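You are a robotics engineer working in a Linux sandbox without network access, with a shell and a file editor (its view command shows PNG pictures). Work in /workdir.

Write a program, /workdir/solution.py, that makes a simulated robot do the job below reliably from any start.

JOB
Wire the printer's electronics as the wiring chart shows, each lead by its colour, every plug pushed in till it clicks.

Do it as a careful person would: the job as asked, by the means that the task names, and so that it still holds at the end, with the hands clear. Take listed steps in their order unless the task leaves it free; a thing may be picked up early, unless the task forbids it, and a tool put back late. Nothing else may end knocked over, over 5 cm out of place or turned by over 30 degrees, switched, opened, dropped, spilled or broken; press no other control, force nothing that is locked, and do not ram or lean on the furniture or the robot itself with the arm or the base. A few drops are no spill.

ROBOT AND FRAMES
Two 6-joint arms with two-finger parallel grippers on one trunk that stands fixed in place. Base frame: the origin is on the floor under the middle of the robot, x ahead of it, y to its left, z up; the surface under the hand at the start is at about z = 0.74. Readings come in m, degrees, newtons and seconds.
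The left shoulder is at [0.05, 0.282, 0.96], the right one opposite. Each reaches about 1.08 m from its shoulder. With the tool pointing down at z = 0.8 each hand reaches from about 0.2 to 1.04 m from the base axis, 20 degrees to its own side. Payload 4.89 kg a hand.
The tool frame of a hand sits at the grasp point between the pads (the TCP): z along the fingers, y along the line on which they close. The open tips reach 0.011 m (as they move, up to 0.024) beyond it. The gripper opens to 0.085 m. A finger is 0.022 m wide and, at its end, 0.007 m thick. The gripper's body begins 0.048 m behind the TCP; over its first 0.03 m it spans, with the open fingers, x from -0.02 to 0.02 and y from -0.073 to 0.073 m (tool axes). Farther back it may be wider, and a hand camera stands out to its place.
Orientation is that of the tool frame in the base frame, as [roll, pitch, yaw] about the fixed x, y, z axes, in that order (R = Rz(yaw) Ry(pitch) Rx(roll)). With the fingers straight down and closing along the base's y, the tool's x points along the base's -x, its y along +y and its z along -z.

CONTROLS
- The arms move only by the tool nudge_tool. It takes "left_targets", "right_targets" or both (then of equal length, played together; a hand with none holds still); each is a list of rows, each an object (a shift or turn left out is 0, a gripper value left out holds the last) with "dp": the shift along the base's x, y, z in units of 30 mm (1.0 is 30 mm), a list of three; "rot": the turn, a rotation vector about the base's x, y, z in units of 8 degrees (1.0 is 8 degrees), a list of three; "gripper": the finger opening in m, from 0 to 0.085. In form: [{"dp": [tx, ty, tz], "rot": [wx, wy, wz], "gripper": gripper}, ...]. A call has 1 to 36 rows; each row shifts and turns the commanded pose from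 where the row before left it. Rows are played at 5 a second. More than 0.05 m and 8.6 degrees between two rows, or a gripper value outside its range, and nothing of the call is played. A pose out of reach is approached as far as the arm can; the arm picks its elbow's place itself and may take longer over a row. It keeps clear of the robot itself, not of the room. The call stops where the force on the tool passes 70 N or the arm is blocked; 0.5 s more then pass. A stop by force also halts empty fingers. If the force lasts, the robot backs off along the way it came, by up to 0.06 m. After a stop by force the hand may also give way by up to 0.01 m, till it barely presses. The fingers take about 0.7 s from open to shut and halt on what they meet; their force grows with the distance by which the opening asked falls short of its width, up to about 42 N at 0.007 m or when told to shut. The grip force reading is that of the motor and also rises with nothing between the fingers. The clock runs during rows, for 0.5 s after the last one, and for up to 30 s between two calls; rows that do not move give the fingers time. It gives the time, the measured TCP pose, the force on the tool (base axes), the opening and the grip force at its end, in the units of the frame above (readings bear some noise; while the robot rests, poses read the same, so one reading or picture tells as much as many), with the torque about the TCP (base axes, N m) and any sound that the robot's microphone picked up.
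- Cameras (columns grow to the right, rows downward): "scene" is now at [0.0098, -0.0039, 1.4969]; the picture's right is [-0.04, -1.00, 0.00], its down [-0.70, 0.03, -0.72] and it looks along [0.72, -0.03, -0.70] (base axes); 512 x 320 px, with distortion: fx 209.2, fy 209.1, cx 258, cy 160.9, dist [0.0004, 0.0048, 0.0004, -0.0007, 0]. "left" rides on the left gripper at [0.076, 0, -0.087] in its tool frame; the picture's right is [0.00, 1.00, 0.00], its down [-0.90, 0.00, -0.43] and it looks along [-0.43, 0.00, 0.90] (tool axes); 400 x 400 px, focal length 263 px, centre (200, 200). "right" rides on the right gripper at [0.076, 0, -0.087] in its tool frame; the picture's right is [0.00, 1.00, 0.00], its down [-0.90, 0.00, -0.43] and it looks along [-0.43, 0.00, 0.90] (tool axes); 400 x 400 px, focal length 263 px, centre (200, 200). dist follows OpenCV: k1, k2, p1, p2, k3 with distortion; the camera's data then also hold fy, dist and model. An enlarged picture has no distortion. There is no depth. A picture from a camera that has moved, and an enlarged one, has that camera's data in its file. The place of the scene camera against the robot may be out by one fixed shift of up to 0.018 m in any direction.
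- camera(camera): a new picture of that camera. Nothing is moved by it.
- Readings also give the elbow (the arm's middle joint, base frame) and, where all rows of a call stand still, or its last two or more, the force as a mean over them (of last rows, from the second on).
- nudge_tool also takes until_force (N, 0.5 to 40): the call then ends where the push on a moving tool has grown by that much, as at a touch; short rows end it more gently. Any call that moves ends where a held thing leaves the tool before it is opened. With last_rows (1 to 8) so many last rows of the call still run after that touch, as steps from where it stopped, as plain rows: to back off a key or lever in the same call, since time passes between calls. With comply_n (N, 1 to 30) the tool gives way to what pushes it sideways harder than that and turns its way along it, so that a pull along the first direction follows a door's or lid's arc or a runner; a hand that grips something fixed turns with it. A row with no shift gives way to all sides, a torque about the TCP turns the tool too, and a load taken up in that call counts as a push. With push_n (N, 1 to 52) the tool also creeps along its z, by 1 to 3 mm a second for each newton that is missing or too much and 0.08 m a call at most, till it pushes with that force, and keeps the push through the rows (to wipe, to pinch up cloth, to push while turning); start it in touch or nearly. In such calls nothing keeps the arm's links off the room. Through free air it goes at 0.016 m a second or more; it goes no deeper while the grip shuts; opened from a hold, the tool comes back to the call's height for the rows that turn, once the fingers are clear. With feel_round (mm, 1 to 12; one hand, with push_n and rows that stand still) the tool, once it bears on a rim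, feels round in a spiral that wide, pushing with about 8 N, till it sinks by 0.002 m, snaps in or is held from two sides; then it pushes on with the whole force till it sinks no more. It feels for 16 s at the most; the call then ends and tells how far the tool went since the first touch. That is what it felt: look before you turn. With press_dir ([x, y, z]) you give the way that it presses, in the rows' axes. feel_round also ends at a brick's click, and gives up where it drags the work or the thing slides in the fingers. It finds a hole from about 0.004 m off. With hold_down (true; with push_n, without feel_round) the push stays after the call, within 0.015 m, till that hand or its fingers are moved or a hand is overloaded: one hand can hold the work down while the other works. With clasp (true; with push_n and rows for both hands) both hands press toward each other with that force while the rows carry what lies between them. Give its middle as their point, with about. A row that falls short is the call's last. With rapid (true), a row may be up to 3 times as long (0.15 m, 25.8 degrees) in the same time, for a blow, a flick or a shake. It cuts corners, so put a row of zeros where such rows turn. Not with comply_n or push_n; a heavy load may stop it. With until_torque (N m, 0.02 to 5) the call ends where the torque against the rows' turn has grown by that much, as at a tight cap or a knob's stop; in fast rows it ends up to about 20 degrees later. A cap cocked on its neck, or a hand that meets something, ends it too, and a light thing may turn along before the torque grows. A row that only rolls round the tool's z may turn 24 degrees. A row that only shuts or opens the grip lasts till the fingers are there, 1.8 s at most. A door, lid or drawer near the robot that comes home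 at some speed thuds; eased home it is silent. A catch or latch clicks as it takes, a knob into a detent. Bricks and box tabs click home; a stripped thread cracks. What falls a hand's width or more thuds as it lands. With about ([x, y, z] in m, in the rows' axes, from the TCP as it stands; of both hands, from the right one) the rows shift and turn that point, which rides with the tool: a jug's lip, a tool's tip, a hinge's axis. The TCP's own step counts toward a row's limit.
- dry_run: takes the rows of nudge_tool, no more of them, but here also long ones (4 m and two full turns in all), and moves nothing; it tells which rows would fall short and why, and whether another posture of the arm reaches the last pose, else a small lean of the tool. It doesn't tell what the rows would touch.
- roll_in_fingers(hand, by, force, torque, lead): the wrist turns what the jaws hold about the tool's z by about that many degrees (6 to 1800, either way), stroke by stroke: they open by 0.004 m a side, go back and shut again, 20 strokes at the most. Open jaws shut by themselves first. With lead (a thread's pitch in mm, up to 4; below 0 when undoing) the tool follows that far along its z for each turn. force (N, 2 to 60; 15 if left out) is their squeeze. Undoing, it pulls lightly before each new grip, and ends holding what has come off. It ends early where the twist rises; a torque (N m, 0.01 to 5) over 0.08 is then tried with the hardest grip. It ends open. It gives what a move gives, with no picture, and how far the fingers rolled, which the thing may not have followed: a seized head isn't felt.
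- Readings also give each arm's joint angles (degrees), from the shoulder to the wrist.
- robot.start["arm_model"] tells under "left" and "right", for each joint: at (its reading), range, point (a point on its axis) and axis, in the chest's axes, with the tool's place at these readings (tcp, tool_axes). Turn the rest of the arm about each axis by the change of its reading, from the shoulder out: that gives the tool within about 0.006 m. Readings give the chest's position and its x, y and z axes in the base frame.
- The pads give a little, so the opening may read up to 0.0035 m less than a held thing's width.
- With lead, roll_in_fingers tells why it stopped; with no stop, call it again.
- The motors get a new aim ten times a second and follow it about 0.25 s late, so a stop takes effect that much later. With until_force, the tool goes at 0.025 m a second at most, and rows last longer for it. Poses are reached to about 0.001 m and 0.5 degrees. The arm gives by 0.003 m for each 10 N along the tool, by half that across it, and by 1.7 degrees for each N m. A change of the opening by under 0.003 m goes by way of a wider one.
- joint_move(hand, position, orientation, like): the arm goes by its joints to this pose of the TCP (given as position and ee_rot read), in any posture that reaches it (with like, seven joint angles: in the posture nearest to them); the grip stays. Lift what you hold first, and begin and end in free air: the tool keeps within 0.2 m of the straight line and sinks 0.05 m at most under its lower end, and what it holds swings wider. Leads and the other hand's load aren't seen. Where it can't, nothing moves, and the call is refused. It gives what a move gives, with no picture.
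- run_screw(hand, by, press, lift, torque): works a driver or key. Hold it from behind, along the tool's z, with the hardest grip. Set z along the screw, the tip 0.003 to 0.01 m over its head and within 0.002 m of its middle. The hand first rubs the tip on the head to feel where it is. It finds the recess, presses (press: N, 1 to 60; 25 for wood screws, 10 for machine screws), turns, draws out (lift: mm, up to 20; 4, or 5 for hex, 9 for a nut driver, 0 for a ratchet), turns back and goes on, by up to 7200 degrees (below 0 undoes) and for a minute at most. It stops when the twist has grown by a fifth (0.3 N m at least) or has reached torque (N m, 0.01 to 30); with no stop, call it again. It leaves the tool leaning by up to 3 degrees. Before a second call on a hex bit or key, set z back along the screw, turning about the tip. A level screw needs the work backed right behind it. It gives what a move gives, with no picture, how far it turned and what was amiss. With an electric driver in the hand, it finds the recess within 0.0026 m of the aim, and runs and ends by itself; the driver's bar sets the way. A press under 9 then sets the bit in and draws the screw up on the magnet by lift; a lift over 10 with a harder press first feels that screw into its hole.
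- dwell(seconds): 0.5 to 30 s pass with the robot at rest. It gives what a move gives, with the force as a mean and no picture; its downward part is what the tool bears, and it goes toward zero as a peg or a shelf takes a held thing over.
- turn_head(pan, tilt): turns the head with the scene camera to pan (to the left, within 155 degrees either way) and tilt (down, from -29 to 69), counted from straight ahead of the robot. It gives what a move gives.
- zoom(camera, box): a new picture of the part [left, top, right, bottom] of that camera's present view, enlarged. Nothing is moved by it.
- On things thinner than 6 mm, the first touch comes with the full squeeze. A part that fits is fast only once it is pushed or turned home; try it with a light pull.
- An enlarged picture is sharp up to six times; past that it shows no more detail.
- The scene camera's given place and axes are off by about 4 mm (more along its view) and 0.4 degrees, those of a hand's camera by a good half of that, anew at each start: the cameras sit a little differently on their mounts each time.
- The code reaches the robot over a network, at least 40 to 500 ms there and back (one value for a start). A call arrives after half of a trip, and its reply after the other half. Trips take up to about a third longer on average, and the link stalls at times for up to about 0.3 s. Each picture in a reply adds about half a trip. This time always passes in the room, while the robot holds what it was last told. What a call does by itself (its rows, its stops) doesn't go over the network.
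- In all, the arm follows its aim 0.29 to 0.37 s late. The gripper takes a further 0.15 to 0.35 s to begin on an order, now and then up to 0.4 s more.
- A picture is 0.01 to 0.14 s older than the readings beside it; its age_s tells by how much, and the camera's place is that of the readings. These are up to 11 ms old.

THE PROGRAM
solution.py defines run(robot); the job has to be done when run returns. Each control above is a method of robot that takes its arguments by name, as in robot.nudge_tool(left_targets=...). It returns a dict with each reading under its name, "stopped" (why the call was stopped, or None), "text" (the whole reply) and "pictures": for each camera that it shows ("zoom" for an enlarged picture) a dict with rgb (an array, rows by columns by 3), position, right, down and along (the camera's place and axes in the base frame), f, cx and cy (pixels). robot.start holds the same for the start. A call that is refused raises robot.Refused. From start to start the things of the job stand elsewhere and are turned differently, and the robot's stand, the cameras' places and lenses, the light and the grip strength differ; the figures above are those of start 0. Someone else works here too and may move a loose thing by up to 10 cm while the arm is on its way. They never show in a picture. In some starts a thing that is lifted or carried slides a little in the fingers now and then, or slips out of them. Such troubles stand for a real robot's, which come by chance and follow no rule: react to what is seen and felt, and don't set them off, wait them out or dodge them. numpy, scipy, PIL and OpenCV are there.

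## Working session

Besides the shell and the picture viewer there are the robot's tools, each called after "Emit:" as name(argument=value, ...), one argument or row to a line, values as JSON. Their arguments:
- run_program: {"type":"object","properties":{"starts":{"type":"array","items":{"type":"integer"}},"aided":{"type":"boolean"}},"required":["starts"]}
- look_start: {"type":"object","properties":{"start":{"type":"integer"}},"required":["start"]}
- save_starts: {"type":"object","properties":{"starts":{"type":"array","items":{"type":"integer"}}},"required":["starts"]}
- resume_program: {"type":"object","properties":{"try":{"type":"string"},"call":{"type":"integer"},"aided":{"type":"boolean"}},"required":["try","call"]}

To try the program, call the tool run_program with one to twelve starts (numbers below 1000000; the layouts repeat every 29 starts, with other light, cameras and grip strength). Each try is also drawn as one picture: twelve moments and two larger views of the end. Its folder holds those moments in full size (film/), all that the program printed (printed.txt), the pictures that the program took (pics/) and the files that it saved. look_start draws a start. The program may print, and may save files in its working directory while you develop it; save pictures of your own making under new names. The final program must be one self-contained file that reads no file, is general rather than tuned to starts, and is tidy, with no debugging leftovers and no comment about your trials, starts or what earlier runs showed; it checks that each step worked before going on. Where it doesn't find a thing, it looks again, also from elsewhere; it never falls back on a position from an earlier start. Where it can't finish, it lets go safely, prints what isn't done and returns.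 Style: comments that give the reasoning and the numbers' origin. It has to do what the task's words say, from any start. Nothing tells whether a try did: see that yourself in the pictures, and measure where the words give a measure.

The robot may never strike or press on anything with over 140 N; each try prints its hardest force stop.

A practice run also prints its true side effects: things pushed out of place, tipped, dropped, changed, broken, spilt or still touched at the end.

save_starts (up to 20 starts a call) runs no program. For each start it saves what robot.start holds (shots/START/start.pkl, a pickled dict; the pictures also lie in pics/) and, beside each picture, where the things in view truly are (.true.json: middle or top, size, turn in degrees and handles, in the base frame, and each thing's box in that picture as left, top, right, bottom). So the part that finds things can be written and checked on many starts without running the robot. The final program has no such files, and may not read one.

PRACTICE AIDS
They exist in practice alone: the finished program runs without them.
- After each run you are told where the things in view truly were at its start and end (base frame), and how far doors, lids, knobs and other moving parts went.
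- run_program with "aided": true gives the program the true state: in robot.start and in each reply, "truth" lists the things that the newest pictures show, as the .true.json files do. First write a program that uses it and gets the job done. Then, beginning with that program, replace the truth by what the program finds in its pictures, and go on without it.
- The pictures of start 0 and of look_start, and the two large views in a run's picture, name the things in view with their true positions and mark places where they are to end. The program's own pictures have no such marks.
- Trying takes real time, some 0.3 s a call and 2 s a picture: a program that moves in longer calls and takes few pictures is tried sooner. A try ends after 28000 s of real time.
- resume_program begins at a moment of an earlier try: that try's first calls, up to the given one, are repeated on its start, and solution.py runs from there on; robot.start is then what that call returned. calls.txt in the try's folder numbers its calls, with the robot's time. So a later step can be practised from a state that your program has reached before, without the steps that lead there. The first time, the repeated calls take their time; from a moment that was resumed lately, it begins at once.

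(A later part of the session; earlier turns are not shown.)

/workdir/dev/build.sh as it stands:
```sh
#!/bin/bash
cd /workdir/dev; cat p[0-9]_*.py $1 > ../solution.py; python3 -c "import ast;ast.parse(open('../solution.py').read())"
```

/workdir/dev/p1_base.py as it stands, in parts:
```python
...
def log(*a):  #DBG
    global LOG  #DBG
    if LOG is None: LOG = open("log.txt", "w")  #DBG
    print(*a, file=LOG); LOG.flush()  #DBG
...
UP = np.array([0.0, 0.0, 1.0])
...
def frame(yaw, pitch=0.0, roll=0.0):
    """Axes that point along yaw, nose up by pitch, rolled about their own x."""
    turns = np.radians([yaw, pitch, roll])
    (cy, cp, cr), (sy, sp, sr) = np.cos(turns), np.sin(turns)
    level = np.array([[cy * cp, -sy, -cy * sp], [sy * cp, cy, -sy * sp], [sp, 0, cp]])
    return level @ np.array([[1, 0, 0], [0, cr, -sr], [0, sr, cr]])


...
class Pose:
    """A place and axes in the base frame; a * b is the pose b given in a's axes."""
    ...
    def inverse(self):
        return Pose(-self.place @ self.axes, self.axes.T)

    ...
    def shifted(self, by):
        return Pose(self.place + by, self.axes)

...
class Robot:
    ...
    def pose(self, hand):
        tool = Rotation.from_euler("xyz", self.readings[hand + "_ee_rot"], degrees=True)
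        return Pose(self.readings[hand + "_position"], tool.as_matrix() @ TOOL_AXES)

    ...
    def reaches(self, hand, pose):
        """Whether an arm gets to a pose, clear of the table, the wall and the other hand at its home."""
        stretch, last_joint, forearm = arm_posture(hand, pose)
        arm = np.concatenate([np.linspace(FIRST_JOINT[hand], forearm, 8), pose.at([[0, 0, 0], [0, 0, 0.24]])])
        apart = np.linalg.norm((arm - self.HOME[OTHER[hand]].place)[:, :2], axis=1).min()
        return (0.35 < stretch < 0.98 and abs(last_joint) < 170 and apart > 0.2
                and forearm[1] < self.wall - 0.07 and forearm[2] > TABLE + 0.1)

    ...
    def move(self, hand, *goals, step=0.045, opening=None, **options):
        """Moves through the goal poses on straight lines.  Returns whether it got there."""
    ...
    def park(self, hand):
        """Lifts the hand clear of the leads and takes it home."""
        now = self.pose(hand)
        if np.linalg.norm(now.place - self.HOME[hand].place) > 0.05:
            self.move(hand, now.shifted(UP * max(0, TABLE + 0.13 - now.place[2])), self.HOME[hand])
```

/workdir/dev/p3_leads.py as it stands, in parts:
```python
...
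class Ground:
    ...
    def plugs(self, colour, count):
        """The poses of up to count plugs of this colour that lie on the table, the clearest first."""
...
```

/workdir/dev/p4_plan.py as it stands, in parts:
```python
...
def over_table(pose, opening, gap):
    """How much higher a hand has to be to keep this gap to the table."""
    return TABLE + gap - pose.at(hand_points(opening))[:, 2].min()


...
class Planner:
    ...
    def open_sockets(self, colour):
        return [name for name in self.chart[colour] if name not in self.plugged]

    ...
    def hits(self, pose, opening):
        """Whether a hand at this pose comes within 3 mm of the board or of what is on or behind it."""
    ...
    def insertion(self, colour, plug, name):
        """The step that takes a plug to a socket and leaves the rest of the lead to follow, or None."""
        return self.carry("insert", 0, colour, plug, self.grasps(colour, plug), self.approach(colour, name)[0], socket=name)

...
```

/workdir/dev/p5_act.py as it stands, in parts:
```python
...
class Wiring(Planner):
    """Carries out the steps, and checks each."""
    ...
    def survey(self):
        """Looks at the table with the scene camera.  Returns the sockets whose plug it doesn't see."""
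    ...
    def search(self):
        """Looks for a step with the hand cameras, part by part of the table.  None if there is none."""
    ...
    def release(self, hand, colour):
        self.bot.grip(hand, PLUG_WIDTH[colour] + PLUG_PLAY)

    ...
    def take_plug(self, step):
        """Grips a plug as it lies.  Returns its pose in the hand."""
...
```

```bash
cd /workdir; grep -E "STEP|seen|gripped|roll_over|RESULT|held|edge|pushed|felt|REFUSED|PRESS" runs/015_start1/log.txt | cut -c1-220 | sed 's/ cost.*thing/ /; s/ over .*//'
```

```text
PRESS Z MOTOR False []
PRESS Z False []
PRESS EXT False []
PRESS X False []
PRESS HEAT False []
STEP #533 insert red left 20  [-0.2265 -0.0877 0.0060 | -100.7 0.0 0.0] goal X
  seen [0.0007 -0.0008 -0.0002 | -2.2 0.6 -1.8] [('red', 0.97, 1.0, 0)] TRUE ['[-0.6  0.5  0.2] y0 t90 z[0.74, 0.752]']
  gripped [0.6472 -0.1084 0.7458 | -102.9 0.6 -1.8] 0.0161 above 0.0016
   #543 picture left held [158, 186, 240, 269] 
  held TRUE ['[-0.3 -0.5  0.5] y-1 t89 z[0.797, 0.81]']
  edge red -0.2 1.0
  pushed [ 1.2 -0.3 -0.3] True
RESULT insert red done
STEP #552 insert black left 20  [-0.3927 0.1975 0.0060 | -175.9 0.0 0.0] goal HEAT
  seen [0.0013 0.0002 0.0020 | -0.4 -3.3 0.0] [('black', 0.95, 1.0, 0)] TRUE ['[ 0.2  0.1 -1. ] y0 t85 z[0.739, 0.755]']
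  gripped [0.4809 0.1771 0.7480 | -176.3 -3.3 0.0] 0.0117 above -0.0006
   #561 picture left held [158, 196, 241, 279] 
  held TRUE ['[-0.5  0.5 -0.5] y0 t88 z[0.796, 0.809]']
  edge black -0.6 1.0
  pushed [ 1.8  0.  -0.3] True
RESULT insert black done
STEP #568 insert blue right 20  [-0.3707 -0.1982 0.0060 | -93.7 0.0 0.0] goal Z MOTOR
  seen [-0.0000 -0.0003 -0.0003 | 0.0 -2.1 -0.7] [('blue', 0.74, 1.0, 0)] TRUE ['[0.6 0.5 0.3] y0 t89 z[0.74, 0.753]']
  gripped [0.5035 -0.2183 0.7457 | -93.7 -2.1 -0.7] 0.016 above 0.0010
   #578 picture right held [161, 196, 244, 279] 
  held TRUE ['[-0.2  0.5  0.8] y0 t91 z[0.797, 0.809]']
  edge blue 0.6 1.0
  pushed [ 0.2 -0.  -0.8] True
RESULT insert blue done
STEP #585 insert blue right 20  [-0.2636 0.0562 0.0060 | 112.3 0.0 0.0] goal Z
  seen [0.0023 0.0001 -0.0006 | 1.5 0.5 -1.4] [('blue', 0.96, 1.0, 0)] TRUE ['[-0.3 -0.4  0.6] y0 t90 z[0.74, 0.752]']
  gripped [0.6101 0.0381 0.7454 | 113.8 0.5 -1.4] 0.016 above -0.0009
   #594 picture right held [160, 194, 245, 279] 
  held TRUE ['[-0.9  0.3  0.7] y1 t90 z[0.798, 0.81]']
  edge blue 0.0 1.0
  pushed [ 1.   0.4 -0.6] True
RESULT insert blue done
STEP #602 tow yellow left 0  [-0.2833 0.1647 0.0020 | -44.5 0.0 0.0] goal [-0.3610 0.0868 0.0020 | -44.5 0.0 0.0]
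RESULT tow yellow done
STEP #612 insert yellow right 20  [-0.2354 0.1319 0.0060 | -26.1 0.0 0.0] goal EXTRUDER
  seen [0.0004 0.0001 -0.0001 | -1.2 0.0 2.0] [('yellow', 0.97, 1.0, 0)] TRUE ['[ 0.  -0.3  0.1] y-1 t90 z[0.74, 0.752]']
  gripped [0.6397 0.1115 0.7459 | -27.3 0.0 2.0] 0.0161 above -0.0009
   #623 picture right held [160, 196, 244, 280] 
  held TRUE ['[ 0.2 -0.5  0.2] y0 t90 z[0.797, 0.81]']
  edge yellow 0.4 1.0
  pushed [ 0.4  0.1 -0.4] True
RESULT insert yellow done
STEP #630 insert yellow right 20  [-0.3790 -0.1583 0.0060 | 167.3 0.0 0.0] goal EXT
  seen [0.0065 -0.0008 -0.0004 | -0.8 0.9 -1.9] [('yellow', 0.97, 1.0, 0)] TRUE ['[-1.3  0.7  0.4] y1 t90 z[0.74, 0.752]']
  gripped [0.4894 -0.1762 0.7456 | 166.4 0.9 -1.9] 0.0162 above -0.0004
   #639 picture right held [160, 196, 244, 279] 
  held TRUE ['[-1.   0.4  0.1] y1 t89 z[0.798, 0.811]']
  edge yellow -0.4 1.0
  pushed [ 1.4 -0.3  0.3] True
RESULT insert yellow done
```

```bash
cd /workdir/dev; cat > sab.py <<'E'

_insert = Wiring.insert
_rng = np.random.default_rng(5)
def _sab(self, step):
    _insert(self, step)
    colour = step.colour
    if len(self.open_sockets(colour)) != 1: return
    self.bot.park(step.hand)
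    rng = np.random.default_rng(int(abs(step.thing.place[0]) * 1e6))
    self.survey()
    found = self.ground.plugs(colour, 1)
    s = found and self.insertion(colour, found[0], self.open_sockets(colour)[0])
    if not s: return
    try:
        held = self.take_plug(s)
    except Mishap as m:
        log("SAB failed", m); self.bot.park(s.hand); return
    for _ in range(200):
        yaw, pitch, roll = rng.uniform(-70, 70), rng.uniform(-60, 15), rng.choice([-1, 1]) * rng.uniform(20, 70)
        goal = s.thing * Pose([-rng.uniform(0.01, 0.05), 0, 0], frame(yaw, pitch, roll)) * held.inverse()
        goal = goal.shifted(UP * max(over_table(goal, 0.025, 0.008), 0.015))
        if self.bot.reaches(s.hand, goal) and not self.hits(goal, 0.025): break
    else:
        goal = self.bot.pose(s.hand)
    log("SAB", colour, round(yaw), round(pitch), round(roll))
    self.bot.move(s.hand, self.bot.pose(s.hand).shifted(0.025 * UP), goal.shifted(0.015 * UP), goal, step=0.01)
    self.release(s.hand, colour)
    self.bot.move(s.hand, goal.shifted(0.04 * goal.axes[:, 2]), step=0.015)
    self.bot.park(s.hand)
Wiring.insert = _sab
E
./build.sh sab.py; cat > show.sh <<'E'
#!/bin/bash
# one line a step; -q leaves out the steps that went plainly
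python3 - "$@" <<'PY'
import sys,re
Q='-q' in sys.argv
for d in [a for a in sys.argv[1:] if a!='-q']:
    print('==',d)
    cur=''; t=''; odd=False; n=0
    for l in open(d+'/log.txt'):
        l=l.rstrip()
        m=re.match(r'   #(\d+) t=([\d.]+)',l)
        if m:
            t=m.group(2)
            for w in ('pop','thud','leant','out of reach','blocked','other arm','short','scrap'):
                if w in l: cur+=' <%s#%s>'%(w,m.group(1)); odd=True
        elif l.startswith('STEP'):
            w=l.split(); g=re.search(r'goal (.*?) over',l).group(1); n+=1
            cur='%s %s %s %s%s %s'%(w[1],w[2],w[3],w[4][0],w[5],g if not g.startswith('[') else '')
        elif l.startswith('  seen None'): cur+=' unseen'
        elif l.startswith('  seen'):
            p=[float(x) for x in re.search(r'\| (.*?)\]',l).group(1).split()]
            m=re.search(r"TRUE \['\[(.*?)\] y(-?\d+) t(\d+)",l)
            v=[float(x) for x in m.group(1).split()] if m else [0,0,0]
            dp=p[1]-(int(m.group(3))-90) if m else 0
            if abs(p[1])>4 or abs(p[2])>6: cur+=' (p%d r%d)'%(p[1],p[2]); odd=True
            if max(abs(v[0])/2,abs(v[1]),abs(v[2]))>1.05 or abs(dp)>3: cur+=' err(%s p%.0f)'%(' '.join(m.group(1).split()),dp); odd=True
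        elif l.startswith('  gripped'):
            w=float(l.split()[-3])*1000
            if not (15.5<w<16.6 or ('black' in cur and 11.3<w<12.5)): cur+=' w%.1f'%w; odd=True
        elif l.startswith('  roll_over'): cur+=' roll'+l.split()[1]
        elif l.startswith('SAB'): cur+=' | '+l; odd=True
        elif 'REFUSED' in l: cur+=l; odd=True
        elif l.startswith('  held'):
            m=re.search(r"TRUE \['\[(.*?)\] y(-?\d+) t(\d+)",l)
            if m and (abs(int(m.group(3))-90)>3 or abs(float(m.group(1).split()[2]))>1.05): cur+=' held(%s t%s)'%(' '.join(m.group(1).split()),m.group(3)); odd=True
        elif l.startswith('  edge'):
            if abs(float(l.split()[2]))>0.8: cur+=' e%s/%s'%tuple(l.split()[2:4]); odd=True
        elif l.startswith('  pushed'):
            if 'True' not in l: cur+=' p%s!'%(l.split('[')[1].split()[0]); odd=True
        elif l.startswith('  felt'): cur+=' '+l.strip()
        elif l.startswith('RESULT'):
            r=' '.join(l.split()[3:])
            if r!='done' or odd or not Q: print(cur,*(['->',r] if r!='done' else []))
            cur=''; odd=False
        elif l.startswith('PRESS'): print(cur,l); cur=''
    print(cur,'steps',n,'t',t)
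PY
E
```

```text
(no output)
```

Emit:
run_program(
  starts=[2,9,10,11],
  aided=true,
)

```text
start 2: the program ran to its end; ended at 950 s after 418 calls; force stops 0; side effects: none; picture: runs/016_start2/film.png
truly, at the start (base frame, m): red lead middle [0.786, -0.164, 0.743]; red plug middle [0.739, -0.06, 0.746], turned 17.0 degrees; red plug middle [0.777, -0.049, 0.746], turned 17.0 degrees; green lead middle [0.614, 0.127, 0.743]; green plug middle [0.603, 0.013, 0.746], turned -176.0 degrees; green plug middle [0.643, 0.016, 0.746], turned -175.0 degrees; blue lead middle [0.647, 0.164, 0.743]; blue plug middle [0.694, 0.06, 0.746], turned -147.0 degrees; blue plug middle [0.726, 0.082, 0.746], turned -145.0 degrees; yellow lead middle [0.513, 0.222, 0.743]; yellow plug middle [0.533, 0.107, 0.746], turned -160.0 degrees; yellow plug middle [0.571, 0.121, 0.746], turned -160.0 degrees; black lead middle [0.594, -0.279, 0.743]; black plug middle [0.638, -0.172, 0.746], turned -33.0 degrees; black plug middle [0.672, -0.194, 0.746], turned -33.0 degrees
truly, at the end (base frame, m): red lead middle [0.739, 0.131, 0.763]; red plug middle [0.812, 0.03, 0.783], turned -90.0 degrees; red plug middle [0.812, 0.2, 0.784], turned -90.0 degrees; green lead middle [0.744, 0.204, 0.757]; green plug middle [0.812, 0.33, 0.784], turned -90.0 degrees; green plug middle [0.812, 0.07, 0.784], turned -90.0 degrees; blue lead middle [0.703, -0.093, 0.76]; blue plug middle [0.812, -0.14, 0.784], turned -90.0 degrees; blue plug middle [0.812, -0.05, 0.784], turned -90.0 degrees; yellow lead middle [0.731, -0.097, 0.775]; yellow plug middle [0.813, -0.01, 0.785], turned -90.0 degrees; yellow plug middle [0.813, -0.225, 0.784], turned -90.0 degrees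; black lead middle [0.793, 0.221, 0.76]; black plug middle [0.812, 0.11, 0.783], turned -92.0 degrees; black plug middle [0.813, 0.265, 0.784], turned -90.0 degrees
All ten plugs have clicked in.

start 9: the program ran to its end; ended at 753 s after 330 calls; force stops 0; side effects: none; picture: runs/016_start9/film.png
truly, at the start (base frame, m): red lead middle [0.761, -0.212, 0.743]; red plug middle [0.756, -0.098, 0.746], turned -7.0 degrees; red plug middle [0.796, -0.103, 0.746], turned -7.0 degrees; green lead middle [0.644, -0.025, 0.743]; green plug middle [0.622, -0.138, 0.746], turned 179.0 degrees; green plug middle [0.662, -0.139, 0.746], turned 179.0 degrees; blue lead middle [0.794, 0.228, 0.743]; blue plug middle [0.759, 0.12, 0.746], turned 170.0 degrees; blue plug middle [0.799, 0.113, 0.746], turned 170.0 degrees; yellow lead middle [0.662, 0.339, 0.743]; yellow plug middle [0.629, 0.228, 0.746], turned 173.0 degrees; yellow plug middle [0.668, 0.223, 0.746], turned 173.0 degrees; black lead middle [0.552, -0.238, 0.743]; black plug middle [0.521, -0.127, 0.746], turned 5.0 degrees; black plug middle [0.561, -0.123, 0.746], turned 5.0 degrees
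truly, at the end (base frame, m): red lead middle [0.708, 0.067, 0.762]; red plug middle [0.812, 0.15, 0.784], turned -90.0 degrees; red plug middle [0.812, -0.02, 0.784], turned -90.0 degrees; green lead middle [0.727, 0.145, 0.775]; green plug middle [0.812, 0.28, 0.784], turned -90.0 degrees; green plug middle [0.812, 0.02, 0.784], turned 90.0 degrees; blue lead middle [0.786, -0.178, 0.762]; blue plug middle [0.812, -0.1, 0.784], turned -90.0 degrees; blue plug middle [0.812, -0.19, 0.784], turned -90.0 degrees; yellow lead middle [0.728, -0.169, 0.771]; yellow plug middle [0.813, -0.06, 0.784], turned -90.0 degrees; yellow plug middle [0.813, -0.275, 0.784], turned -90.0 degrees; black lead middle [0.713, 0.135, 0.774]; black plug middle [0.813, 0.06, 0.783], turned -90.0 degrees; black plug middle [0.812, 0.214, 0.783], turned -88.0 degrees
All ten plugs have clicked in.

start 10: the program ran to its end; ended at 826 s after 323 calls; force stops 0; side effects: none; picture: runs/016_start10/film.png
truly, at the start (base frame, m): red lead middle [0.8, -0.061, 0.743]; red plug middle [0.771, 0.047, 0.746], turned 12.0 degrees; red plug middle [0.81, 0.055, 0.746], turned 12.0 degrees; green lead middle [0.696, 0.231, 0.743]; green plug middle [0.691, 0.117, 0.746], turned -172.0 degrees; green plug middle [0.731, 0.122, 0.746], turned -172.0 degrees; blue lead middle [0.8, 0.345, 0.743]; blue plug middle [0.762, 0.244, 0.746], turned 156.0 degrees; blue plug middle [0.798, 0.228, 0.746], turned 156.0 degrees; yellow lead middle [0.558, 0.322, 0.743]; yellow plug middle [0.512, 0.215, 0.746], turned 167.0 degrees; yellow plug middle [0.551, 0.206, 0.746], turned 167.0 degrees; black lead middle [0.814, -0.279, 0.743]; black plug middle [0.726, -0.203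, 0.746], turned 39.0 degrees; black plug middle [0.757, -0.178, 0.746], turned 39.0 degrees
truly, at the end (base frame, m): red lead middle [0.741, 0.202, 0.766]; red plug middle [0.812, 0.13, 0.784], turned -90.0 degrees; red plug middle [0.812, 0.3, 0.784], turned -90.0 degrees; green lead middle [0.725, 0.301, 0.761]; green plug middle [0.812, 0.17, 0.784], turned -90.0 degrees; green plug middle [0.812, 0.43, 0.784], turned -90.0 degrees; blue lead middle [0.705, -0.007, 0.76]; blue plug middle [0.812, -0.04, 0.784], turned -90.0 degrees; blue plug middle [0.812, 0.05, 0.784], turned -90.0 degrees; yellow lead middle [0.714, -0.018, 0.764]; yellow plug middle [0.813, -0.125, 0.784], turned -90.0 degrees; yellow plug middle [0.813, 0.09, 0.784], turned -90.0 degrees; black lead middle [0.707, 0.289, 0.762]; black plug middle [0.813, 0.365, 0.784], turned -90.0 degrees; black plug middle [0.813, 0.21, 0.784], turned -90.0 degrees
All ten plugs have clicked in.

start 11: the program ran to its end; ended at 1712 s after 768 calls; force stops 0; side effects: none; picture: runs/016_start11/film.png
truly, at the start (base frame, m): red lead middle [0.731, -0.141, 0.743]; red plug middle [0.67, -0.047, 0.746], turned 30.0 degrees; red plug middle [0.704, -0.028, 0.746], turned 30.0 degrees; green lead middle [0.55, 0.161, 0.743]; green plug middle [0.574, 0.049, 0.746], turned -158.0 degrees; green plug middle [0.611, 0.064, 0.746], turned -158.0 degrees; blue lead middle [0.748, 0.184, 0.743]; blue plug middle [0.704, 0.087, 0.746], turned 150.0 degrees; blue plug middle [0.738, 0.067, 0.746], turned 150.0 degrees; yellow lead middle [0.646, 0.393, 0.743]; yellow plug middle [0.599, 0.287, 0.746], turned 166.0 degrees; yellow plug middle [0.638, 0.277, 0.746],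 turned 166.0 degrees; black lead middle [0.493, -0.191, 0.743]; black plug middle [0.469, -0.078, 0.746], turned 2.0 degrees; black plug middle [0.509, -0.077, 0.746], turned 2.0 degrees
truly, at the end (base frame, m): red lead middle [0.658, 0.12, 0.762]; red plug middle [0.762, 0.03, 0.784], turned -90.0 degrees; green lead middle [0.72, 0.19, 0.752]; green plug middle [0.666, 0.252, 0.754], turned 147.0 degrees; green plug middle [0.762, 0.07, 0.784], turned -91.0 degrees; blue lead middle [0.71, -0.129, 0.76]; blue plug middle [0.762, -0.05, 0.784], turned -90.0 degrees; blue plug middle [0.762, -0.14, 0.784], turned -90.0 degrees; yellow lead middle [0.685, -0.107, 0.763]; yellow plug middle [0.763, -0.01, 0.784], turned -90.0 degrees; yellow plug middle [0.763, -0.225, 0.784], turned -90.0 degrees; black lead middle [0.657, 0.192, 0.763]
Not done: green lead to Y MOTOR.
```

```bash
cd /workdir; dev/show.sh -q runs/016_start2 runs/016_start9 runs/016_start10 runs/016_start11 | cut -c1-230
```

```text
== runs/016_start2
#60 insert red l10 X held(0.7 -0.1 -1.3 t98) | SAB red 41 -11 60
#92 insert red l20 X MOTOR (p2 r-13) err(0.2 0. 1.1 p3) e1.0/0.26 held(0.4 0.5 1.3 t87)
#110 insert black l20 HEAT e1.6/0.43 | SAB black 45 -2 -63 <pop#139>
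 PRESS HEAT False []
#152 insert black l20 HEAT (p-4 r0) (p7 r0) err(1. -0.6 -1.5 p8) (p-4 r0) err(-1.6 0.6 -0. p-4) | SAB black -22 -3 29
#187 insert black l20 RELAY w0.0 -> missed
#199 tow black l0  -> moved
#204 tow black l0  -> moved
#236 insert green l20 Y | SAB green -1 -41 53
#268 insert green l20 Y MOTOR (p-4 r-1)
#284 insert blue r20 Z | SAB blue -48 9 56
#315 insert blue l20 Z MOTOR held(-0.2 -0.5 1.5 t89)
#334 insert yellow l20 EXT e-1.2/0.03 e-1.2/0.04 -> slid
#354 insert yellow r20 EXTRUDER | SAB yellow 31 -11 43
#386 insert yellow l20 EXT held(-0.2 0.3 0.1 t86)
 PRESS X True []
 PRESS X MOTOR True []
 steps 18 t 949.8
== runs/016_start9
#26 clear green r20  err(-0.3 1.1 0.1 p-0) -> slipped out
#38 clear green l20  err(0.1 1.2 -0.4 p0)
#72 insert red r20 X MOTOR -> slipped out
#84 insert red l10 X MOTOR | SAB red 0 -18 -37
#133 insert yellow l20 EXT | SAB yellow -25 -22 38
#217 insert blue r20 Z MOTOR (p0 r14)
#235 insert green l20 Y MOTOR (p8 r-1) | SAB green 4 -37 25
#265 insert green l20 Y (p13 r10)
#281 insert black l20 RELAY held(-0.9 0.1 -1.6 t91) e3.6/0.51
#311 insert black l20 HEAT err(0.9 0.3 -1.5 p1) held(0.7 -0.2 -1.9 t90)
 steps 16 t 752.9
== runs/016_start10
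#43 insert green l20 Y MOTOR | SAB green 1 6 -25
#102 insert red l20 X MOTOR | SAB red 35 13 -68
#160 insert blue r20 Z err(0.8 0.3 1.2 p1) held(0. 0.1 1.3 t89) | SAB blue 36 -25 -47
#206 insert yellow l20 EXTRUDER | SAB yellow 11 -3 30
#269 insert black l10 RELAY err(-0.1 0.8 -0.1 p3) | SAB black 61 3 -31
 steps 14 t 825.2
== runs/016_start11
#43 insert blue r10 Z | SAB blue 58 -12 -31
#101 insert yellow l20 EXTRUDER | SAB yellow 26 -6 -46
#153 insert green l20 Y | SAB green 23 12 -44
#185 insert green l20 Y MOTOR (p6 r12) err(2.7 0.5 0.7 p-8) (p18 r-38) err(7.4 0.6 -1.4 p5) (p5 r13) err(2.7 0.2 0.4 p-9) held(2.6 0.2 -0.3 t105) e1.4/0.0 held(1.8 0.7 -0.9 t105) e1.2/0.07 -> slid
#211 insert green l20 Y MOTOR (p21 r-34) err(4.5 -0.2 -1.2 p4) (p15 r-18) err(2.4 -0.4 1.3 p-1) -> out of reach
#222 insert green l20 Y MOTOR (p21 r-33) err(4.6 0.1 -1. p5) (p5 r18) err(1.7 0.4 0.9 p-12) (p-32 r0) err(-6.6 -0.2 -1. p-49) w12.1 roll-50.0 -> on its side
#244 insert green l20 Y MOTOR (p24 r-43) err(2.1 0.4 -2.4 p7) (p-16 r17) err(-2.5 0.2 2.9 p-34) (p-31 r0) err(-8.3 0.3 0.3 p-50) w17.4 roll-50.0 -> on its side
#266 insert red l20 X MOTOR | SAB red 38 -27 -28
#316 insert black l20 RELAY | SAB black -52 -50 -69
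#370 insert green l20 Y MOTOR (p19 r-24) -> out of reach
#386 insert green l20 Y MOTOR (p18 r-88) err(-1.4 -3.2 -1.4 p1) unseen -> moved
#406 insert green l20 Y MOTOR (p5 r38) err(-1. 0.8 1.7 p-12) (p18 r42) err(-3.8 7.8 -1.2 p1) (p28 r-26) err(0.7 -0. -4. p12) -> out of reach
#424 shift green l20  (p20 r-23) err(1.2 0.3 -0.7 p4) -> out of reach
#434 shift green l20  (p20 r-24) err(1.1 0.2 -0.6 p4) -> out of reach
#444 shift green l20  (p20 r-24) err(0.9 0.2 -0.4 p3) -> out of reach
#454 shift green l20  (p20 r-23) -> out of reach
#464 shift green l20  (p20 r-24) err(0.7 0.1 -0.2 p3) -> out of reach
#474 shift green l20  (p14 r-13) -> out of reach
#484 shift green l20  (p20 r-23) err(0.9 0.5 -0.3 p3) -> out of reach
#494 shift green l20  (p20 r-23) err(1.2 0.4 -1.2 p3) -> out of reach
#504 shift green l20  (p20 r-24) err(1. 0.4 -0.5 p4) -> out of reach
#514 shift green l20  (p19 r-23) err(1.2 0.6 -1.1 p3) -> out of reach
#530 shift green l20  (p17 r-88) err(-1. -3.5 -0.9 p0) unseen -> moved
#550 shift green l20  (p14 r-16) err(0.7 -0.2 1.3 p-2) -> out of reach
#560 shift green l20  (p20 r-23) err(1. 0.4 -0.5 p4) -> out of reach
#570 shift green l20  (p20 r-24) err(0.6 0.1 0.3 p3) -> out of reach
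#580 shift green l20  (p20 r-24) err(0.9 0.2 -0.3 p3) -> out of reach
#590 shift green l20  (p18 r-23) -> out of reach
#600 shift green l20  (p16 r-15) -> out of reach
#610 shift green l20  (p19 r-23) err(1.3 0.6 -1.2 p3) -> out of reach
#626 shift green l20  (p14 r-15) err(0.5 -0.2 1.3 p-3) -> out of reach
#636 shift green l20  (p19 r-23) -> out of reach
#646 shift green l20  (p20 r-24) err(1. 0.3 -0.5 p3) -> out of reach
#662 shift green l20  (p21 r-89) err(-1.5 -3.5 -1.2 p4) unseen -> moved
#676 shift green l20  (p20 r-24) err(0.8 0.3 -0.3 p3) -> out of reach
#686 shift green l20  (p14 r-12) err(0.7 0.1 1.2 p-3) -> out of reach
#696 shift green l20  (p14 r-13) err(0.4 -0. 1.3 p-3) -> out of reach
#706 shift green l20  (p18 r-24) -> out of reach
#716 shift green l20  (p19 r-23) -> out of reach
#723 shift green l20  (p15 r-2) err(0.4 0. 1.1 p-2) -> out of reach
#733 shift green l20  (p14 r-13) -> out of reach
#743 shift green l20  (p17 r50) -> out of reach
#753 shift green l20  (p17 r-16) -> out of reach
#763 shift green l20  (p20 r-24) err(1.3 0.4 -0.9 p3) -> out of reach
 steps 50 t 1711.9
```

```bash
cd /workdir/dev; ls; wc -l p[0-9]_*.py; cat build.sh; cat p1_base.py
```

```text
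bench.py
bench2.py
build.sh
col.py
exp1.py
exp2.py
exp3.py
exp4.py
exp5.py
exp6.py
exp7.py
fitmodel.py
fitview.py
graspable.py
held.py
last.sh
layouts.py
ld.py
lib0.py
mkresume.py
old1
p1_base.py
p2_board.py
p3_leads.py
p4_plan.py
p5_act.py
sab.py
seat.py
seq.py
show.sh
slide.py
surview.py
t1.py
t2.py
t3.py
t4.py
t5.py
t_6d.py
t_cal.py
t_chart.py
t_seat.py
util.py
  319 p1_base.py
  157 p2_board.py
  313 p3_leads.py
  383 p4_plan.py
  340 p5_act.py
 1512 total
#!/bin/bash
cd /workdir/dev; cat p[0-9]_*.py $1 > ../solution.py; python3 -c "import ast;ast.parse(open('../solution.py').read())"
from dataclasses import dataclass

import cv2
import numpy as np
from scipy import ndimage
from scipy.optimize import least_squares
from scipy.spatial.transform import Rotation
import pickle, time  #DBG
np.set_printoptions(precision=4, suppress=True, linewidth=200)  #DBG
LOG = None  #DBG
def log(*a):  #DBG
    global LOG  #DBG
    if LOG is None: LOG = open("log.txt", "w")  #DBG
    print(*a, file=LOG); LOG.flush()  #DBG
def keep(name, obj):  #DBG
    pickle.dump(obj, open(name + ".pkl", "wb"))  #DBG

TABLE = 0.74
HANDS = ("left", "right")
CAMERAS = ("scene", *HANDS)
SIDE = {"left": 1, "right": -1}
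OTHER = {"left": "right", "right": "left"}
UP = np.array([0.0, 0.0, 1.0])

# The board's frame: origin in the mouth of the controller's middle socket, x into the
# sockets, y to the left.  Its dimensions were triangulated with the hand cameras.
MOUTH_HEIGHT = 0.044
SOCKET_Y = {"Y MOTOR": 0.300, "RELAY": 0.235, "X MOTOR": 0.170, "HEAT": 0.080, "Y": 0.040,
            "X": 0.0, "EXT": -0.040, "Z": -0.080, "Z MOTOR": -0.170, "EXTRUDER": -0.255}
WHITE_SOCKETS = ("Y MOTOR", "X MOTOR", "Y", "X", "Z", "Z MOTOR")
# The chart's rows from the top; which colour of lead joins each pair is read from it.
CHART_ROWS = (("X", "X MOTOR"), ("Y", "Y MOTOR"), ("Z", "Z MOTOR"), ("EXT", "EXTRUDER"), ("HEAT", "RELAY"))
COLOURS = ("red", "green", "blue", "yellow", "black")


# ---------------------------------------------------------------- geometry

def frame(yaw, pitch=0.0, roll=0.0):
    """Axes that point along yaw, nose up by pitch, rolled about their own x."""
    turns = np.radians([yaw, pitch, roll])
    (cy, cp, cr), (sy, sp, sr) = np.cos(turns), np.sin(turns)
    level = np.array([[cy * cp, -sy, -cy * sp], [sy * cp, cy, -sy * sp], [sp, 0, cp]])
    return level @ np.array([[1, 0, 0], [0, cr, -sr], [0, sr, cr]])


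def angles(axes):
    """The yaw, pitch and roll from which frame() builds these axes."""
    return np.degrees([np.arctan2(axes[1, 0], axes[0, 0]), np.arcsin(np.clip(axes[2, 0], -1, 1)),
                       np.arctan2(axes[2, 1], axes[2, 2])])


def heading(direction):
    return np.degrees(np.arctan2(direction[1], direction[0]))


def wrap(degrees):
    return (degrees + 180.0) % 360.0 - 180.0


class Pose:
    """A place and axes in the base frame; a * b is the pose b given in a's axes."""

    def __init__(self, place, axes=None):
        self.place = np.array(place, float)
        self.axes = np.eye(3) if axes is None else axes

    def __mul__(self, other):
        return Pose(self.at(other.place), self.axes @ other.axes)

    def inverse(self):
        return Pose(-self.place @ self.axes, self.axes.T)

    def at(self, points):
        return self.place + np.asarray(points, float) @ self.axes.T

    def local(self, points):
        return (np.asarray(points, float) - self.place) @ self.axes

    def shifted(self, by):
        return Pose(self.place + by, self.axes)

    @property
    def yaw(self):
        return angles(self.axes)[0]
    def __repr__(self):  #DBG
        return "[%.4f %.4f %.4f | %.1f %.1f %.1f]" % (*self.place, *angles(self.axes))  #DBG


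# A hand's Pose has x forward (away from its camera), z up the fingers and y on the closing
# line, so that frame(0) is "fingers down, camera towards the robot".
TOOL_AXES = np.diag([-1.0, 1.0, -1.0])


# ---------------------------------------------------------------- pictures

class View:
    """A picture with its camera's pose (x right, y down, z along the view)."""

    def __init__(self, picture):
        self.rgb = picture["rgb"]
        self.given = Pose(picture["position"],
                          np.array([picture["right"], picture["down"], picture["along"]]).T)
        self.pose = self.given
        self.f = picture["f"]
        self.free_rows = len(self.rgb)  # Rows above the camera's own fingers.
        # The given centre counts from the pixels' corner, OpenCV from their middle.
        self.centre = np.array([picture["cx"], picture["cy"]]) - 0.5

    def correct(self, error):
        """Applies a camera's mounting error: a shift (m) and a turn (rad) in its own axes."""
        self.pose = self.given * Pose(error[:3], Rotation.from_rotvec(error[3:]).as_matrix())
        return self

    def project(self, points):
        q = self.pose.local(points)
        return self.centre + self.f * q[..., :2] / np.maximum(q[..., 2:], 1e-3)

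    def shows(self, points, margin=0):
        uv = self.project(points)
        return np.all((uv >= margin) & (uv < np.array(self.rgb.shape[1::-1]) - 1 - margin), -1)

    def box_round(self, points):
        """The zoom box that holds these points, at most six times enlarged."""
        size = np.array(self.rgb.shape[1::-1], float)
        uv = np.clip(self.project(points), 0, size)
        half = size / 2 * np.clip((np.ptp(uv, axis=0) / size).max(), 1 / 6, 1)
        middle = np.clip((uv.min(0) + uv.max(0)) / 2, half, size - half)
        return [int(round(v)) for v in (*(middle - half), *(middle + half))]

    def flatten(self, origin, column_step, row_step, size, image=None):
        """The picture laid on a plane: pixel (c, r) shows origin + c * column_step + r * row_step."""
        lens = np.array([[self.f, 0, self.centre[0]], [0, self.f, self.centre[1]], [0, 0, 1]])
        plane = np.array([column_step, row_step, origin - self.pose.place]).T
        return cv2.warpPerspective(self.rgb if image is None else image,
                                   lens @ self.pose.axes.T @ plane, size,
                                   flags=cv2.INTER_LINEAR | cv2.WARP_INVERSE_MAP)


def tint(rgb):
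    """Log red/green, log blue/green and log brightness: light and colour cast only add to these."""
    logs = np.log(np.asarray(rgb, np.float32) + 4)
    return np.stack([logs[..., 0] - logs[..., 1], logs[..., 2] - logs[..., 1], logs.mean(-1)], -1)


def box_corners(low, high):
    return np.array([[x, y, z] for x in (low[0], high[0]) for y in (low[1], high[1])
                     for z in (low[2], high[2])])


# ---------------------------------------------------------------- the robot

# From the hand's TCP: its camera, and its fingertips at openings up to 0.03 m.
CAMERA_PLACE = np.array([-0.0757, 0.0, 0.0870])
FINGERTIP = 0.0242
FIRST_JOINT = {hand: np.array([0.06, 0.42 * SIDE[hand], 0.96]) for hand in HANDS}
REST = {"dp": [0, 0, 0]}


def arm_posture(hand, pose):
    """How far the arm is stretched (1 = straight), the last joint's angle and the forearm's end.

    The lengths are those of robot.start["arm_model"]."""
    wrist = pose.at([0, 0, 0.142]) - FIRST_JOINT[hand]
    bearing = np.arctan2(wrist[1], wrist[0]) + SIDE[hand] * np.arcsin(
        min(1.0, 0.134 / np.hypot(wrist[0], wrist[1])))
    across = np.array([-np.sin(bearing), np.cos(bearing), 0])
    link = np.cross(across, pose.axes[:, 2])
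    link /= np.linalg.norm(link)
    span = wrist + 0.1 * (pose.axes[:, 2] - link)
    span -= (span @ across) * across
    last_joint = np.degrees(np.arctan2(-link @ pose.axes[:, 1], link @ pose.axes[:, 0]))
    return np.linalg.norm(span) / 0.817, last_joint, FIRST_JOINT[hand] + span


def way_between(hand, begin, goal, step):
    """Poses on the straight line to the goal, at most step (m) and 8 degrees apart."""
    first = angles(begin.axes)
    change = wrap(angles(goal.axes) - first)
    # The last joint ends at 175 degrees either way, so it may have to go the long way round.
    joint_change = arm_posture(hand, goal)[1] - arm_posture(hand, begin)[1]
    change[0] += 360 * round((joint_change - change[0]) / 360)
    shift = goal.place - begin.place
    turn = np.hypot(abs(change[0]) + abs(change[2]) / 2, np.hypot(change[1], change[2]))
    count = max(1, int(np.ceil(max(np.linalg.norm(shift) / step, turn / 8))))
    return [Pose(begin.place + shift * part, frame(*(first + change * part)))
            for part in np.arange(1, count + 1) / count]


def row_between(begin, goal, gain=1.0):
    """The row for nudge_tool, whose units are 30 mm and 8 degrees."""
    turn = Rotation.from_matrix(goal.axes @ begin.axes.T).as_rotvec(degrees=True)
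    return {"dp": list(gain * (goal.place - begin.place) / 0.03), "rot": list(gain * turn / 8)}


class Robot:
    """The robot's controls in terms of poses, with the latest readings."""

    # Out of the scene camera's view and the other arm's way; a wall stands on the left.
    HOME = {"left": Pose([0.46, 0.36, 1.2]), "right": Pose([0.46, -0.46, 1.2])}

    def __init__(self, robot):
        self.robot = robot
        self.readings = dict(robot.start)
        self.sounds = []
        self.wall = np.inf
        self.errors = {camera: np.zeros(6) for camera in CAMERAS}
        self.whole = {camera: View(p) for camera, p in robot.start["pictures"].items()}
        self.mounts = {hand: Pose(CAMERA_PLACE, self.pose(hand).axes.T @ self.whole[hand].given.axes)
                       for hand in HANDS}
        self.offsets = {hand: [self.whole[hand].given.place - self.pose(hand).at(CAMERA_PLACE)] for hand in HANDS}
        self.count = 0  #DBG

    def pose(self, hand):
        tool = Rotation.from_euler("xyz", self.readings[hand + "_ee_rot"], degrees=True)
        return Pose(self.readings[hand + "_position"], tool.as_matrix() @ TOOL_AXES)

    def opening(self, hand):
        return self.readings[hand + "_opening"]

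    def force(self, hand):
        return np.array(self.readings[hand + "_wrist_force"])

    def reaches(self, hand, pose):
        """Whether an arm gets to a pose, clear of the table, the wall and the other hand at its home."""
        stretch, last_joint, forearm = arm_posture(hand, pose)
        arm = np.concatenate([np.linspace(FIRST_JOINT[hand], forearm, 8), pose.at([[0, 0, 0], [0, 0, 0.24]])])
        apart = np.linalg.norm((arm - self.HOME[OTHER[hand]].place)[:, :2], axis=1).min()
        return (0.35 < stretch < 0.98 and abs(last_joint) < 170 and apart > 0.2
                and forearm[1] < self.wall - 0.07 and forearm[2] > TABLE + 0.1)

    def note(self, reply):
        self.count += 1  #DBG
        self.readings.update(reply)
        self.sounds += [line[6:].strip() for line in reply["text"].splitlines() if line.startswith("heard:")]
        return reply

    def heard(self, sound):
        """Whether the microphone has picked up this sound since it was last asked about."""
        found = any(sound in line for line in self.sounds)
        self.sounds = [line for line in self.sounds if sound not in line]
        return found

    def play(self, hand, rows, **options):
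        """Plays rows, 36 to a call.  Returns why it stopped early, or None."""
        for first in range(0, len(rows), 36):
            try:
                reply = self.note(self.robot.nudge_tool(**{hand + "_targets": rows[first:first + 36]}, **options))
            except self.robot.Refused as refusal:
                log("   REFUSED", refusal)  #DBG
                return str(refusal)
            log("   #%d t=%.1f" % (self.count, reply["t"]), hand, len(rows), self.pose(hand), "F", self.force(hand), "open", self.opening(hand), options or "", [l[:150] for l in reply["text"].split("\n") if not l.startswith(("left_", "right_", "t:", "chest", "head", "left j", "right j"))] or "")  #DBG
            if reply["stopped"]:
                return reply["stopped"]
        return None

    def move(self, hand, *goals, step=0.045, opening=None, **options):
        """Moves through the goal poses on straight lines.  Returns whether it got there."""
        poses = [self.pose(hand)]
        for goal in goals:
            poses += way_between(hand, poses[-1], goal, step)
        rows = [row_between(a, b) for a, b in zip(poses, poses[1:])]
        if opening is not None:
            rows[0]["gripper"] = opening
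        # The row of rest lets the arm, which follows 0.35 s late, stand still before a picture.
        stopped = self.play(hand, rows + [REST], **options)
        return not stopped and np.linalg.norm(goals[-1].place - self.pose(hand).place) < 0.008

    def settle(self, hand, goal, axes=np.eye(3), tolerance=0.0005):
        """Works off what is left of the way to the goal along the given axes (rows).

        The arm follows in steps of about 1 mm, so the later corrections are damped."""
        for gain in (1.0, 0.7, 0.6, 0.6, 0.5):
            now = self.pose(hand)
            turn = Rotation.from_matrix(goal.axes @ now.axes.T).magnitude()
            if np.abs(axes @ (goal.place - now.place)).max() < tolerance and turn < np.radians(0.7):
                break
            self.play(hand, [row_between(now, goal, gain)])

    def grip(self, hand, opening):
        """Sets the fingers and waits for them; they may take 0.75 s to begin."""
        self.play(hand, [{"gripper": opening}, REST, REST])
        return self.opening(hand)

    def picture(self, camera, points, tag=""):
        """An enlarged picture of the part of the camera's view that holds these points."""
        whole = self.whole[camera]
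        if camera != "scene":
            whole.given = self.pose(camera) * self.mounts[camera]
        box = whole.correct(self.errors[camera]).box_round(points)
        reply = self.note(self.robot.zoom(camera=camera, box=box))
        view = View(reply["pictures"]["zoom"])
        if camera != "scene":
            # A hand camera's given place lies a steady millimetre or so off the tool's reading.
            self.offsets[camera].append(view.given.place - whole.given.place)
            view.given = view.given.shifted(-np.median(self.offsets[camera], 0))
            finger = self.pose(camera).at([-0.012, 0, -FINGERTIP - 0.001])
            view.free_rows = max(0, int(view.correct(self.errors[camera]).project(finger)[1]))
        log("   #%d picture" % self.count, camera, tag, box, list(reply) if self.count < 5 else "")  #DBG
        keep("v%04d_%s" % (self.count, tag), dict(picture={**reply["pictures"]["zoom"], "position": view.given.place}, free_rows=view.free_rows, camera=camera, error=self.errors[camera], tool=None if camera == "scene" else (self.pose(camera).place, self.pose(camera).axes), truth=reply.get("truth")))  #DBG
        return view.correct(self.errors[camera])

    def turn_head(self, pan, tilt):
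        self.note(self.robot.turn_head(pan=pan, tilt=tilt))
        self.whole["scene"] = View(self.note(self.robot.camera(camera="scene"))["pictures"]["scene"])

    def aim(self, hand, target, yaw, slope, distance, lead=0.0):
        """The hand pose whose camera sees target from that distance, looking down by slope.

        lead turns the fingers away from the target, so that they cover less of its surroundings."""
        camera = self.mounts[hand]
        camera_slope = np.degrees(np.arcsin(-camera.axes[2, 2]))
        axes = frame(yaw, camera_slope - slope + lead)
        return Pose(target - distance * frame(yaw, -slope)[:, 0] - axes @ camera.place, axes)

    def park(self, hand):
        """Lifts the hand clear of the leads and takes it home."""
        now = self.pose(hand)
        if np.linalg.norm(now.place - self.HOME[hand].place) > 0.05:
            self.move(hand, now.shifted(UP * max(0, TABLE + 0.13 - now.place[2])), self.HOME[hand])
```

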